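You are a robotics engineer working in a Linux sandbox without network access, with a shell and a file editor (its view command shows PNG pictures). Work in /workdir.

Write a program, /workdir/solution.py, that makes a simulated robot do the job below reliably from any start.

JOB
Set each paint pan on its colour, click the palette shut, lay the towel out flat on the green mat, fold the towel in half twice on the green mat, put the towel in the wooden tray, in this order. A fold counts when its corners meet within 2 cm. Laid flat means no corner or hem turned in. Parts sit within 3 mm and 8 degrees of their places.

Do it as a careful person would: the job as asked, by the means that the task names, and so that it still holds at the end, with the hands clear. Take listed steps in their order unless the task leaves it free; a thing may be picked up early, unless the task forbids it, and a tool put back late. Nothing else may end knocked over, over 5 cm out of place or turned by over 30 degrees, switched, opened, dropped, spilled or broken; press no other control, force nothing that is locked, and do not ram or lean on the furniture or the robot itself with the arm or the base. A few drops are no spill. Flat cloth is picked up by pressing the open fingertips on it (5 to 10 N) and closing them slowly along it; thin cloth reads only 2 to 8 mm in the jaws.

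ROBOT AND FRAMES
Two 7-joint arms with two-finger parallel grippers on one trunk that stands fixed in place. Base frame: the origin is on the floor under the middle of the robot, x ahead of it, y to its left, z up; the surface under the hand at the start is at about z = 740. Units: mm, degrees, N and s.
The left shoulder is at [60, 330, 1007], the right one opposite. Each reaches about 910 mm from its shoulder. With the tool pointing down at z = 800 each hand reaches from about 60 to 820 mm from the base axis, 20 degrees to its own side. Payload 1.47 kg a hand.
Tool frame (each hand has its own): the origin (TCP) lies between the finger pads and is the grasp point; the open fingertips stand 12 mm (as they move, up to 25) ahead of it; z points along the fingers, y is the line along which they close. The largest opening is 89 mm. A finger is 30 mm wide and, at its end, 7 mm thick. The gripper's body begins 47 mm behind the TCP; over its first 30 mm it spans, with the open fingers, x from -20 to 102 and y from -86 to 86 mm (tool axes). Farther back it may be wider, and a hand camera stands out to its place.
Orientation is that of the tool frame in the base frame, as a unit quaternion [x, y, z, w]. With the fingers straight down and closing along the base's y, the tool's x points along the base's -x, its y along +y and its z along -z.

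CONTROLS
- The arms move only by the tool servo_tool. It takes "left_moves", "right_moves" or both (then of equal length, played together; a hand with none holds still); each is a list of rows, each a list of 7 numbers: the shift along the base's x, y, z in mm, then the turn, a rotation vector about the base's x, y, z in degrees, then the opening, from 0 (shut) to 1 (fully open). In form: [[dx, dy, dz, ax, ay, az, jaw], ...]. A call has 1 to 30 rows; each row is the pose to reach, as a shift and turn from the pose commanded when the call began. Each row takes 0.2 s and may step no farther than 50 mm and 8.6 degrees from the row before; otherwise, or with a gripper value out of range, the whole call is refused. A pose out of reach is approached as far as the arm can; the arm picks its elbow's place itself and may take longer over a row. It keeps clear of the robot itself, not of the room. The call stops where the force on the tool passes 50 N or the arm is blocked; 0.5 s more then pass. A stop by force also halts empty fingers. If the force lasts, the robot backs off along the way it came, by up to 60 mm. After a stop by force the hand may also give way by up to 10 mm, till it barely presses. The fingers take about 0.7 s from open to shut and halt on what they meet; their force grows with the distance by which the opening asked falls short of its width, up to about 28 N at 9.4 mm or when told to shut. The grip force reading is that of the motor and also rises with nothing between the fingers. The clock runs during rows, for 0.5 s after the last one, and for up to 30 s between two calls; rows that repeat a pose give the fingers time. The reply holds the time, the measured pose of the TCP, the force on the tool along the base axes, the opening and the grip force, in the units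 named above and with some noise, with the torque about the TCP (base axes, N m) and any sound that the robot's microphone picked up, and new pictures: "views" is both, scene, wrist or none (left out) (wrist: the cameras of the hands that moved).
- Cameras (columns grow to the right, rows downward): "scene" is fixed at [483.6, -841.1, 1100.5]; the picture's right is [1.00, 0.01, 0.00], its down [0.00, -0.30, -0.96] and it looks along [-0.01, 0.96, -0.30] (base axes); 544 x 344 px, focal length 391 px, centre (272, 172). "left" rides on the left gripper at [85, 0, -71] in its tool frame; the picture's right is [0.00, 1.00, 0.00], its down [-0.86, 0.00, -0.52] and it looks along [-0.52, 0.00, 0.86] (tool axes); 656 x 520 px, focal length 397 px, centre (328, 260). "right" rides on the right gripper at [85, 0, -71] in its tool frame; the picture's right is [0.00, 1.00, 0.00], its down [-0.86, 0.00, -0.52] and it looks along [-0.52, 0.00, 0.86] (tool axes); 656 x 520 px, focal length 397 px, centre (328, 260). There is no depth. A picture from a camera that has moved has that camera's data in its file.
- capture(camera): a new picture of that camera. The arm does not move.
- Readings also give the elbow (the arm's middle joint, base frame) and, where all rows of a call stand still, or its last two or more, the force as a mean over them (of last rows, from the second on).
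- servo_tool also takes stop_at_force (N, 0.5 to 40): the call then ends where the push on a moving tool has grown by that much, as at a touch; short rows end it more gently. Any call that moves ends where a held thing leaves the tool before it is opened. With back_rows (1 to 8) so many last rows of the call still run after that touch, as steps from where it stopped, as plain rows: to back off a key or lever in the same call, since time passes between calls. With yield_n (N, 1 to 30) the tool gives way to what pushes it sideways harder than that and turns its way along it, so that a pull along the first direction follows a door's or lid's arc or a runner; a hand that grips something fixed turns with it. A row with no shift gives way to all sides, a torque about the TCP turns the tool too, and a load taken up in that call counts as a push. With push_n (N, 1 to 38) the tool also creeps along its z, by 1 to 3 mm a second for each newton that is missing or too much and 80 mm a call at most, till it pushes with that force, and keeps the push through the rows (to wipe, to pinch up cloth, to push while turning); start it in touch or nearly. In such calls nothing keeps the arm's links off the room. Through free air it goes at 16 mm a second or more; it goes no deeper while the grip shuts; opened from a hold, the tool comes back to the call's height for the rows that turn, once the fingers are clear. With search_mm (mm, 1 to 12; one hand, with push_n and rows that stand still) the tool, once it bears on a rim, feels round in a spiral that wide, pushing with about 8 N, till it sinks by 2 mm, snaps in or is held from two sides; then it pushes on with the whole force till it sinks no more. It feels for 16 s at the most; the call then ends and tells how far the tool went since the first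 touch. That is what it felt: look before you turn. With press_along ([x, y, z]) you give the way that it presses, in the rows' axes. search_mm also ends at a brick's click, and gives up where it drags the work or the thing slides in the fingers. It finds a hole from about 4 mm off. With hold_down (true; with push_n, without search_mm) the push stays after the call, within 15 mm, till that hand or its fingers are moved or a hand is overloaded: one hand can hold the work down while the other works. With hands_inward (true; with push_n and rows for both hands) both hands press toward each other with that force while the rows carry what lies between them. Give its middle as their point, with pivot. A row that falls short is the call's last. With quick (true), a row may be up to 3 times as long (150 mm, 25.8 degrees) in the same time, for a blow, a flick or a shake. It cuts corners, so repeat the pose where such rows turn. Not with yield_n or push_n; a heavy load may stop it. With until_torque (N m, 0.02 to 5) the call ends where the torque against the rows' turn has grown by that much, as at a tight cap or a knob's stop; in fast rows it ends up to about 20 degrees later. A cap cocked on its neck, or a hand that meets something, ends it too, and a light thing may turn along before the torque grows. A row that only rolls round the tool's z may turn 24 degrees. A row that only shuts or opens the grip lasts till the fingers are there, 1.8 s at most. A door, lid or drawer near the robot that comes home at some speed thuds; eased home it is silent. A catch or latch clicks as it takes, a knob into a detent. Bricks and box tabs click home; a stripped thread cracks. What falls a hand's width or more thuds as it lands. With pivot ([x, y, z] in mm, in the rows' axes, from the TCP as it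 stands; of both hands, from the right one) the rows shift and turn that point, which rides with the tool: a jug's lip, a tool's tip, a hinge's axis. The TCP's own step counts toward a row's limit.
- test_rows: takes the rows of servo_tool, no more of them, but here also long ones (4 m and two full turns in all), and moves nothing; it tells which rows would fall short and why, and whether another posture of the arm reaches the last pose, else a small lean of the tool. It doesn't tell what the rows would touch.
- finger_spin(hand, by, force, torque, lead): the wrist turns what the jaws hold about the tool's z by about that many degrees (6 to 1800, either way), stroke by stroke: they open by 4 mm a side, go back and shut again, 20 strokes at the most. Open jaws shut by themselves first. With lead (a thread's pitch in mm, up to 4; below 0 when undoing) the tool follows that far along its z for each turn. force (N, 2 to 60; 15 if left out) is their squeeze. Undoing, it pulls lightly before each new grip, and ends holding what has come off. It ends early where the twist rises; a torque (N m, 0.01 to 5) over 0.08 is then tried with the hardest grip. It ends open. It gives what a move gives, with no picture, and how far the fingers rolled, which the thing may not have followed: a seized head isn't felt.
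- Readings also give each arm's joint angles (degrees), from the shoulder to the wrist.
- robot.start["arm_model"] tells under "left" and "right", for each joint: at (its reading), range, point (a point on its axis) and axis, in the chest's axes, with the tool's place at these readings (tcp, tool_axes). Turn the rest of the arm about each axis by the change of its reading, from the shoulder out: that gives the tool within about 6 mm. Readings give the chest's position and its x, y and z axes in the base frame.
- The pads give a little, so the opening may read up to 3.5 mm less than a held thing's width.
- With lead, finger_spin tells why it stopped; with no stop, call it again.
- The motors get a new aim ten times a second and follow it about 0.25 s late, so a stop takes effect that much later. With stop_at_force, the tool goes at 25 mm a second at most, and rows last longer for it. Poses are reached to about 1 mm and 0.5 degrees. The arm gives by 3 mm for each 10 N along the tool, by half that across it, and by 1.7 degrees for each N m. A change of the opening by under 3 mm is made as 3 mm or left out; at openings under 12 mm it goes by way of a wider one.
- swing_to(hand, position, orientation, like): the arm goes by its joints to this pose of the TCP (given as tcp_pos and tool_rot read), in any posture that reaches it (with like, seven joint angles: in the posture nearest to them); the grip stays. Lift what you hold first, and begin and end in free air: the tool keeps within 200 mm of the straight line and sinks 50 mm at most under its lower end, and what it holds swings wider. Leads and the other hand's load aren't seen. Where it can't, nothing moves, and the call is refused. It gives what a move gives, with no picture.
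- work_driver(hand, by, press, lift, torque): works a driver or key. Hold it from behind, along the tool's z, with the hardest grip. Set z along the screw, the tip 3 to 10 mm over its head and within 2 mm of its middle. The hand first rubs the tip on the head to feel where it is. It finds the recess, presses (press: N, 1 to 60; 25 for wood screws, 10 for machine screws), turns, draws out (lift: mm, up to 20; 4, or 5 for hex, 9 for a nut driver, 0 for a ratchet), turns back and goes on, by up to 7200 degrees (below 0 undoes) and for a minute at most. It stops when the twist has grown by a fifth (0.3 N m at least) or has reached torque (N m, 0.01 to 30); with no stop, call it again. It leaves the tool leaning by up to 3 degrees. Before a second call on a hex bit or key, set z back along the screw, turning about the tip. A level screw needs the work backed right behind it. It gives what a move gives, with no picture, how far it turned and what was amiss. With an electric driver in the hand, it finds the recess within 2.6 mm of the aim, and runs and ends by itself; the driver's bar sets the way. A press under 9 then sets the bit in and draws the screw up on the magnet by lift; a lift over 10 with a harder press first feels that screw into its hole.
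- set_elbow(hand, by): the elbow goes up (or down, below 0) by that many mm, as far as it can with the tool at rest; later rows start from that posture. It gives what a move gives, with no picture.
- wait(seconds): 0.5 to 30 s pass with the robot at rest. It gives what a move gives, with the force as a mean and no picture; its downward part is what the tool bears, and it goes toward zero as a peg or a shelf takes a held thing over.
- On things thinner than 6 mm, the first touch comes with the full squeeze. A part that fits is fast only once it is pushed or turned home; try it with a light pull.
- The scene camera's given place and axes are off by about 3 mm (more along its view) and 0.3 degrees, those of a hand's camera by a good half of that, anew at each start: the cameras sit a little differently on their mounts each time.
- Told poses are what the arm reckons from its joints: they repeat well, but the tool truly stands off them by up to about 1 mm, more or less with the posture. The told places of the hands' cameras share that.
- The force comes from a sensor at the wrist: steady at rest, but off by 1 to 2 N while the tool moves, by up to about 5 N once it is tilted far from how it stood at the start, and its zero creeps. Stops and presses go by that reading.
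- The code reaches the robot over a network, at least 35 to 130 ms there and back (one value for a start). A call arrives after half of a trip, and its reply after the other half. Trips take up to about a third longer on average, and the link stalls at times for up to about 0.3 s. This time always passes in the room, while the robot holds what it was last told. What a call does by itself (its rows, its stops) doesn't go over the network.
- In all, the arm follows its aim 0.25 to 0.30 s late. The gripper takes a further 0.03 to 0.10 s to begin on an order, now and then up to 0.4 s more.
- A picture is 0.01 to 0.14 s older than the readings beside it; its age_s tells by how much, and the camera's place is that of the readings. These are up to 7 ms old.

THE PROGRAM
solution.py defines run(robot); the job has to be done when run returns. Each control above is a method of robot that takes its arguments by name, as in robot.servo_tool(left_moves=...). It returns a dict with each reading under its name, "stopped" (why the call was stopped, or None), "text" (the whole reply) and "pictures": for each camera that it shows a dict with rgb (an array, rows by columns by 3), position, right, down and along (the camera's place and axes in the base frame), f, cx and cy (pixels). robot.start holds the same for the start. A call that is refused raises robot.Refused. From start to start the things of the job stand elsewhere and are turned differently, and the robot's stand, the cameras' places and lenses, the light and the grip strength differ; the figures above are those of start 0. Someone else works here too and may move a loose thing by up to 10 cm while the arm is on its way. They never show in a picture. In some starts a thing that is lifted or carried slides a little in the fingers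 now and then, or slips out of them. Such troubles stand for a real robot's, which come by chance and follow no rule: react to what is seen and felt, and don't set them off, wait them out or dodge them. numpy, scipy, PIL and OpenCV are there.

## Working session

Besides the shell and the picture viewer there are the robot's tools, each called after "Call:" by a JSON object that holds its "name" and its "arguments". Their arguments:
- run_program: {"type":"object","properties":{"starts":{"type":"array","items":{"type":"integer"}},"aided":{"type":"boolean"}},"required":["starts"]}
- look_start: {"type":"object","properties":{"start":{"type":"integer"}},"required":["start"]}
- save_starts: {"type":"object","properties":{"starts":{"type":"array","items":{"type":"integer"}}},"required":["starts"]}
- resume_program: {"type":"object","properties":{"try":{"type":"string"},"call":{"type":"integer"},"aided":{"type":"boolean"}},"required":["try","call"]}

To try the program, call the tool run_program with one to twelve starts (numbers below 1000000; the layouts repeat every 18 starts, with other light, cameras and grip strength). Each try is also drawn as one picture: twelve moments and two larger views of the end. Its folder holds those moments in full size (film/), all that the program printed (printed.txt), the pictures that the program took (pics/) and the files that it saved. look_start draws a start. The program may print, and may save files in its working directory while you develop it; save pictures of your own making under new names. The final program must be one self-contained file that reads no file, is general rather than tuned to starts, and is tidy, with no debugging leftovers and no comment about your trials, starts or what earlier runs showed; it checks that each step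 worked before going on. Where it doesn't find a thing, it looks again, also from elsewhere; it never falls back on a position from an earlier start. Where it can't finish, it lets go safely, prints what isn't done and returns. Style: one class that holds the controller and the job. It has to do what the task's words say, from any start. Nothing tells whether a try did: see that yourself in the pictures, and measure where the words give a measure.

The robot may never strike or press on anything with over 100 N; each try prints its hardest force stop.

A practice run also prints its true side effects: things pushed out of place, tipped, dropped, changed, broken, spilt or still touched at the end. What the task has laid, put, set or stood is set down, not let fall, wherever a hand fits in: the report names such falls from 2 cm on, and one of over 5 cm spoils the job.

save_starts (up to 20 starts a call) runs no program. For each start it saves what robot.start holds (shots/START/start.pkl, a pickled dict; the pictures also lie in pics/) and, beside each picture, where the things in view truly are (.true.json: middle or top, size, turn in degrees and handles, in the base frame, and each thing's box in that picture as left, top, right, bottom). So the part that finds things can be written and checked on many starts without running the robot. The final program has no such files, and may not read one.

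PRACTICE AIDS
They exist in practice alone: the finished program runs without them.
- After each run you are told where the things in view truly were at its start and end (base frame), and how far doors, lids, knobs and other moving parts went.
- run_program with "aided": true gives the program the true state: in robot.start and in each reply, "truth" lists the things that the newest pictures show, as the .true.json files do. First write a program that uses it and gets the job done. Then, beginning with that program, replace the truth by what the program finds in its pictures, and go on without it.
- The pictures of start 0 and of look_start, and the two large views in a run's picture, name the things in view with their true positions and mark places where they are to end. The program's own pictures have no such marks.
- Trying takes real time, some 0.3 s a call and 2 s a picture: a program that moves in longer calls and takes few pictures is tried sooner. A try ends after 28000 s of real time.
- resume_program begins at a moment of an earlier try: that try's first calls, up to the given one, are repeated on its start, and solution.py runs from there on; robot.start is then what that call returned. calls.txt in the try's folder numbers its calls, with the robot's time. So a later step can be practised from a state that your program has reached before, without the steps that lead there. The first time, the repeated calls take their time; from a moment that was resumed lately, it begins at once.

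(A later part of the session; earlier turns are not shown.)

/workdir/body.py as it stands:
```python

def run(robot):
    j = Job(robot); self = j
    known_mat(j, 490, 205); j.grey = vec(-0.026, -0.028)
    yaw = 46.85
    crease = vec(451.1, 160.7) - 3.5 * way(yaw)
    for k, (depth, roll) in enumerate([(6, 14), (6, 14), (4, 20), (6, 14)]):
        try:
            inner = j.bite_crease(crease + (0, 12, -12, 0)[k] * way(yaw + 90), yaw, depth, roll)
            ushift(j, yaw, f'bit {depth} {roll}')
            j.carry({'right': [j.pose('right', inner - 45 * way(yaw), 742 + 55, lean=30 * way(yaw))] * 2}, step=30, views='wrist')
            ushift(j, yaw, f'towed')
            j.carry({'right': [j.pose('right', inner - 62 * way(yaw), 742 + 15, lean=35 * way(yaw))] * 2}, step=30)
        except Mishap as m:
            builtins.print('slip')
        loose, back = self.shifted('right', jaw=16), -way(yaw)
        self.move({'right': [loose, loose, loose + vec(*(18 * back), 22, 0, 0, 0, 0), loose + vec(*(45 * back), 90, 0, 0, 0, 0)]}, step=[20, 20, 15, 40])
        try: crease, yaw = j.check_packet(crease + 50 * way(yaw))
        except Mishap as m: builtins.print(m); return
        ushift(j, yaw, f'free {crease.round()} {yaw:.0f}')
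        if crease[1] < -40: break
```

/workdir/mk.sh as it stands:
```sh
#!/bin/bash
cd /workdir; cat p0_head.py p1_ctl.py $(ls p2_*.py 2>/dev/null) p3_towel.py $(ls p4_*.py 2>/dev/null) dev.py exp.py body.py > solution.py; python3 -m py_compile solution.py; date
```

Call:
{"name": "resume_program", "arguments": {"try": "069_start11", "call": 122, "aided": true}}

```text
start 11: the program ran to its end; ended at 365 s after 16 calls; force stops 0; side effects: none; picture: runs/079_start11/film.png
truly, at the start (base frame, mm): pocket palette middle [465.0, -210.0, 745.0], turned -90.0 degrees; paint pan middle [527.0, -108.0, 747.0], turned -81.0 degrees; paint pan middle [525.0, -167.0, 747.0], turned -105.0 degrees; paint pan middle [534.0, -267.0, 747.0], turned -88.0 degrees; paint pan middle [456.0, -343.0, 747.0], turned -176.0 degrees; paint pan middle [591.0, -148.0, 747.0], turned -103.0 degrees; paint pan middle [613.0, -202.0, 747.0], turned -90.0 degrees; paint pan middle [532.0, -215.0, 747.0], turned -140.0 degrees; palette lid middle [604.0, -334.0, 750.0], turned 9.0 degrees; towel middle [776.0, -204.0, 758.0], its own corners [[776.0, -160.0, 747.0], [831.0, -310.0, 741.0], [779.0, -236.0, 769.0], [701.0, -89.0, 743.0]], 25% lying open; green mat top [490.0, 205.0, 742.0], turned 90.0 degrees; cloth tray top [318.0, -250.0, 745.0], turned -90.0 degrees; wooden tray middle [318.0, -250.0, 752.0], turned -90.0 degrees
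truly, at the end (base frame, mm): pocket palette middle [465.0, -210.0, 745.0], turned -90.0 degrees; paint pan middle [527.0, -108.0, 747.0], turned -81.0 degrees; paint pan middle [525.0, -167.0, 747.0], turned -105.0 degrees; paint pan middle [534.0, -267.0, 747.0], turned -88.0 degrees; paint pan middle [456.0, -343.0, 747.0], turned -176.0 degrees; paint pan middle [591.0, -148.0, 747.0], turned -103.0 degrees; paint pan middle [613.0, -202.0, 747.0], turned -90.0 degrees; paint pan middle [532.0, -215.0, 747.0], turned -140.0 degrees; palette lid middle [604.0, -334.0, 750.0], turned 9.0 degrees; towel middle [580.0, 304.0, 746.0], its own corners [[585.0, 422.0, 746.0], [595.0, 418.0, 743.0], [594.0, 417.0, 745.0], [589.0, 420.0, 746.0]], 27% lying open; green mat top [490.0, 205.0, 742.0], turned 90.0 degrees; cloth tray top [318.0, -250.0, 745.0], turned -90.0 degrees; wooden tray middle [318.0, -250.0, 752.0], turned -90.0 degrees
slip
free [463. 172.] 47 u [-2, 2, 1, -1] n [6, -4, -4, 2] mean 636 z [4, 1, 3, 4] jaw 30.9 0.1
slip
free [478. 190.] 46 u [-2, 3, 0, -1] n [6, -4, -4, 2] mean 664 z [4, 1, 3, 4] jaw 30.9 0.1
slip
free [497. 209.] 48 u [-2, 2, 1, 0] n [6, -5, -4, 3] mean 683 z [4, 1, 3, 4] jaw 30.9 0.0
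slip
free [512. 227.] 48 u [-2, 2, 0, -1] n [6, -4, -4, 2] mean 707 z [4, 1, 3, 4] jaw 30.9 0.0
```

```bash
cd /workdir && grep '^\[' runs/079_start11/log.txt | cut -c1-170 | sed 's/q\[[^]]*\]//g' | head -8
```

```text
[1 servo t=308.1 +5.3 real 12] l 419.4 500.7 1052.1 -0 0.1 0.3 88.7 F[0.2,-0.0,0.2] g0  r 441 149.6 770.7 136.9 2.7 2.8 34 F[0.3,-1.1,3.6] g0 q
[2 servo t=311.3 +3.2 real 15] r 462 171.8 770.8 137.1 2.7 2.1 0 F[-0.6,-1.1,3.6] g22 
[3 servo t=314.1 +2.8 real 8] r 430.3 139.3 859.4 137.1 2.7 2.1 16 F[0.2,-0.1,0.3] g0 
[4 servo t=319.6 +5.5 real 10] l 381 194.8 1109.4 0.1 28.1 0.4 88.7 F[0.4,0.1,0.1] g0  r 420.4 -294.9 1065.3 0.1 -0.1 0.5 30.9 F[-0.1,0.1,0.2] g0 q
[5 servo t=325.0 +5.4 real 10] l 419.3 500.2 1052.4 -0.2 0 0.3 88.7 F[0.1,0.1,0.2] g0  r 446.2 170.7 770.1 137 2.7 2.5 34 F[-0.0,-0.4,2.4] g0 q
[6 servo t=328.2 +3.2 real 14] r 466.6 193.5 769.8 137.5 2.6 2.2 0 F[0.5,-0.7,0.9] g22 
[7 servo t=330.4 +2.2 real 6] r 435.5 160.4 859.4 137.5 2.6 2.3 16 F[0.1,0.1,0.4] g0 
[8 servo t=334.9 +4.5 real 6] l 395.1 208.8 1109.1 0.1 28 0.4 88.7 F[0.2,0.0,0.2] g0  r 420.1 -295.9 1065 0.2 -0.3 0.1 30.9 F[0.1,0.0,0.3] g0 q[25,
```

```bash
cd /workdir && sed -i 's/\[(6, 14), (6, 14), (4, 20), (6, 14)\]/[(14, 12), (12, 12), (14, 16), (12, 12)]/' body.py && ./mk.sh
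```

```text
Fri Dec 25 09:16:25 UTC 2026
```

Call:
{"name": "resume_program", "arguments": {"try": "069_start11", "call": 122, "aided": true}}

```text
start 11: the program ran to its end; ended at 380 s after 23 calls; force stops 0; side effects: none; picture: runs/080_start11/film.png
truly, at the start (base frame, mm): pocket palette middle [465.0, -210.0, 745.0], turned -90.0 degrees; paint pan middle [527.0, -108.0, 747.0], turned -81.0 degrees; paint pan middle [525.0, -167.0, 747.0], turned -105.0 degrees; paint pan middle [534.0, -267.0, 747.0], turned -88.0 degrees; paint pan middle [456.0, -343.0, 747.0], turned -176.0 degrees; paint pan middle [591.0, -148.0, 747.0], turned -103.0 degrees; paint pan middle [613.0, -202.0, 747.0], turned -90.0 degrees; paint pan middle [532.0, -215.0, 747.0], turned -140.0 degrees; palette lid middle [604.0, -334.0, 750.0], turned 9.0 degrees; towel middle [776.0, -204.0, 758.0], its own corners [[776.0, -160.0, 747.0], [831.0, -310.0, 741.0], [779.0, -236.0, 769.0], [701.0, -89.0, 743.0]], 25% lying open; green mat top [490.0, 205.0, 742.0], turned 90.0 degrees; cloth tray top [318.0, -250.0, 745.0], turned -90.0 degrees; wooden tray middle [318.0, -250.0, 752.0], turned -90.0 degrees
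truly, at the end (base frame, mm): pocket palette middle [465.0, -210.0, 745.0], turned -90.0 degrees; paint pan middle [527.0, -108.0, 747.0], turned -81.0 degrees; paint pan middle [525.0, -167.0, 747.0], turned -105.0 degrees; paint pan middle [534.0, -267.0, 747.0], turned -88.0 degrees; paint pan middle [456.0, -343.0, 747.0], turned -176.0 degrees; paint pan middle [591.0, -148.0, 747.0], turned -103.0 degrees; paint pan middle [613.0, -202.0, 747.0], turned -90.0 degrees; paint pan middle [532.0, -215.0, 747.0], turned -140.0 degrees; palette lid middle [604.0, -334.0, 750.0], turned 9.0 degrees; towel middle [477.0, 185.0, 746.0], its own corners [[484.0, 304.0, 747.0], [493.0, 298.0, 743.0], [492.0, 297.0, 745.0], [487.0, 303.0, 747.0]], 27% lying open; green mat top [490.0, 205.0, 742.0], turned 90.0 degrees; cloth tray top [318.0, -250.0, 745.0], turned -90.0 degrees; wooden tray middle [318.0, -250.0, 752.0], turned -90.0 degrees
2 SHUT 4.8 [-0.8 -1.1  2.9] 
3 CREASE 4.4 28.0 [4, 2, 11, 7, 11, 8]
bit 14 12 u [-1, 1, 0, 0] n [6, -4, -4, 3] mean 622 z [4, 1, 3, 4] jaw 4.4 28.0
towed u [-1, 2, 0, 0] n [6, -5, -4, 3] mean 561 z [5, 1, 3, 5] jaw 4.4 28.2
free [411. 113.] 49 u [0, 1, 0, 0] n [6, -4, -4, 3] mean 556 z [5, 1, 3, 5] jaw 30.3 0.1
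slip
free [424. 129.] 47 u [-1, 1, 0, 0] n [6, -4, -4, 3] mean 581 z [5, 1, 3, 5] jaw 30.9 0.1
13 SHUT 6.8 [-0.8 -1.6  5.4] [4, 2, 12, 7, 11, 8]
14 CREASE 2.4 27.5 [4, 2, 12, 8, 12, 9]
bit 14 16 u [-1, 1, 0, 0] n [7, -5, -5, 3] mean 593 z [5, 1, 3, 5] jaw 2.4 27.5
towed u [-1, 1, 0, 0] n [6, -4, -4, 3] mean 539 z [5, 1, 3, 5] jaw 2.0 28.0
free [397.  94.] 48 u [0, 1, -1, 0] n [6, -5, -4, 3] mean 535 z [5, 1, 3, 5] jaw 30.9 0.0
slip
free [407. 108.] 48 u [-1, 1, -1, 1] n [6, -5, -5, 3] mean 551 z [5, 1, 3, 5] jaw 30.9 0.0
```

```bash
cd /workdir && sed -i 's/\[(14, 12), (12, 12), (14, 16), (12, 12)\]/[(17, 14), (20, 16), (17, 14), (16, 14)]/' body.py && ./mk.sh
```

```text
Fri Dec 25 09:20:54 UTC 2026
```

Call:
{"name": "resume_program", "arguments": {"try": "069_start11", "call": 122, "aided": true}}

```text
start 11: the program ran to its end; ended at 385 s after 29 calls; force stops 0; side effects: none; picture: runs/081_start11/film.png
truly, at the start (base frame, mm): pocket palette middle [465.0, -210.0, 745.0], turned -90.0 degrees; paint pan middle [527.0, -108.0, 747.0], turned -81.0 degrees; paint pan middle [525.0, -167.0, 747.0], turned -105.0 degrees; paint pan middle [534.0, -267.0, 747.0], turned -88.0 degrees; paint pan middle [456.0, -343.0, 747.0], turned -176.0 degrees; paint pan middle [591.0, -148.0, 747.0], turned -103.0 degrees; paint pan middle [613.0, -202.0, 747.0], turned -90.0 degrees; paint pan middle [532.0, -215.0, 747.0], turned -140.0 degrees; palette lid middle [604.0, -334.0, 750.0], turned 9.0 degrees; towel middle [776.0, -204.0, 758.0], its own corners [[776.0, -160.0, 747.0], [831.0, -310.0, 741.0], [779.0, -236.0, 769.0], [701.0, -89.0, 743.0]], 25% lying open; green mat top [490.0, 205.0, 742.0], turned 90.0 degrees;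 cloth tray top [318.0, -250.0, 745.0], turned -90.0 degrees; wooden tray middle [318.0, -250.0, 752.0], turned -90.0 degrees
truly, at the end (base frame, mm): pocket palette middle [465.0, -210.0, 745.0], turned -90.0 degrees; paint pan middle [527.0, -108.0, 747.0], turned -81.0 degrees; paint pan middle [525.0, -167.0, 747.0], turned -105.0 degrees; paint pan middle [534.0, -267.0, 747.0], turned -88.0 degrees; paint pan middle [456.0, -343.0, 747.0], turned -176.0 degrees; paint pan middle [591.0, -148.0, 747.0], turned -103.0 degrees; paint pan middle [613.0, -202.0, 747.0], turned -90.0 degrees; paint pan middle [532.0, -215.0, 747.0], turned -140.0 degrees; palette lid middle [604.0, -334.0, 750.0], turned 9.0 degrees; towel middle [379.0, 78.0, 746.0], its own corners [[382.0, 198.0, 748.0], [390.0, 192.0, 743.0], [389.0, 191.0, 745.0], [384.0, 196.0, 747.0]], 27% lying open; green mat top [490.0, 205.0, 742.0], turned 90.0 degrees; cloth tray top [318.0, -250.0, 745.0], turned -90.0 degrees; wooden tray middle [318.0, -250.0, 752.0], turned -90.0 degrees
2 SHUT 4.8 [-0.3 -1.4  3.7] 
3 CREASE 4.4 27.6 [4, 3, 12, 7, 11, 7]
bit 17 14 u [-1, 2, 0, 0] n [7, -4, -5, 2] mean 626 z [4, 1, 3, 4] jaw 4.4 27.6
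towed u [-1, 1, 0, 0] n [7, -5, -5, 3] mean 565 z [4, 1, 3, 4] jaw 4.4 27.9
free [415. 115.] 49 u [0, 1, 0, 0] n [6, -5, -5, 3] mean 559 z [4, 1, 3, 4] jaw 30.3 0.1
9 SHUT 4.8 [-1.  -1.   3.2] [3, 2, 11, 8, 11, 9]
10 CREASE 4.4 27.7 [4, 2, 12, 8, 12, 9]
bit 20 16 u [-1, 1, 0, 0] n [7, -5, -5, 3] mean 570 z [5, 1, 3, 4] jaw 4.4 27.7
towed u [0, 1, 0, 0] n [6, -5, -5, 3] mean 509 z [5, 1, 3, 5] jaw 4.4 28.1
free [384.  79.] 51 u [0, 1, 0, 0] n [6, -5, -5, 3] mean 502 z [5, 1, 3, 5] jaw 30.3 0.1
17 SHUT 4.8 [-0.6 -1.6  5.2] [3, 2, 12, 8, 11, 9]
18 CREASE 4.4 27.9 [3, 2, 11, 7, 10, 8]
bit 17 14 u [0, 1, -1, 0] n [6, -4, -4, 3] mean 509 z [5, 1, 3, 5] jaw 4.4 27.9
towed u [0, 1, -1, 0] n [6, -4, -5, 3] mean 451 z [6, 1, 3, 5] jaw 4.4 27.9
free [348.  40.] 50 u [0, 2, -1, 0] n [6, -5, -4, 3] mean 456 z [6, 1, 3, 5] jaw 28.6 0.0
24 SHUT 4.8 [-0.6 -1.4  3.7] [2, 3, 11, 8, 10, 9]
25 CREASE 4.4 27.3 [2, 2, 11, 8, 10, 9]
bit 16 14 u [0, 1, -1, 0] n [6, -4, -4, 3] mean 462 z [6, 1, 3, 5] jaw 4.4 27.3
towed u [0, 1, -1, -1] n [5, -5, -4, 3] mean 398 z [6, 1, 3, 5] jaw 4.4 27.9
free [314.  -3.] 51 u [0, 1, -1, 0] n [6, -4, -4, 3] mean 395 z [6, 1, 3, 5] jaw 28.6 0.0
```

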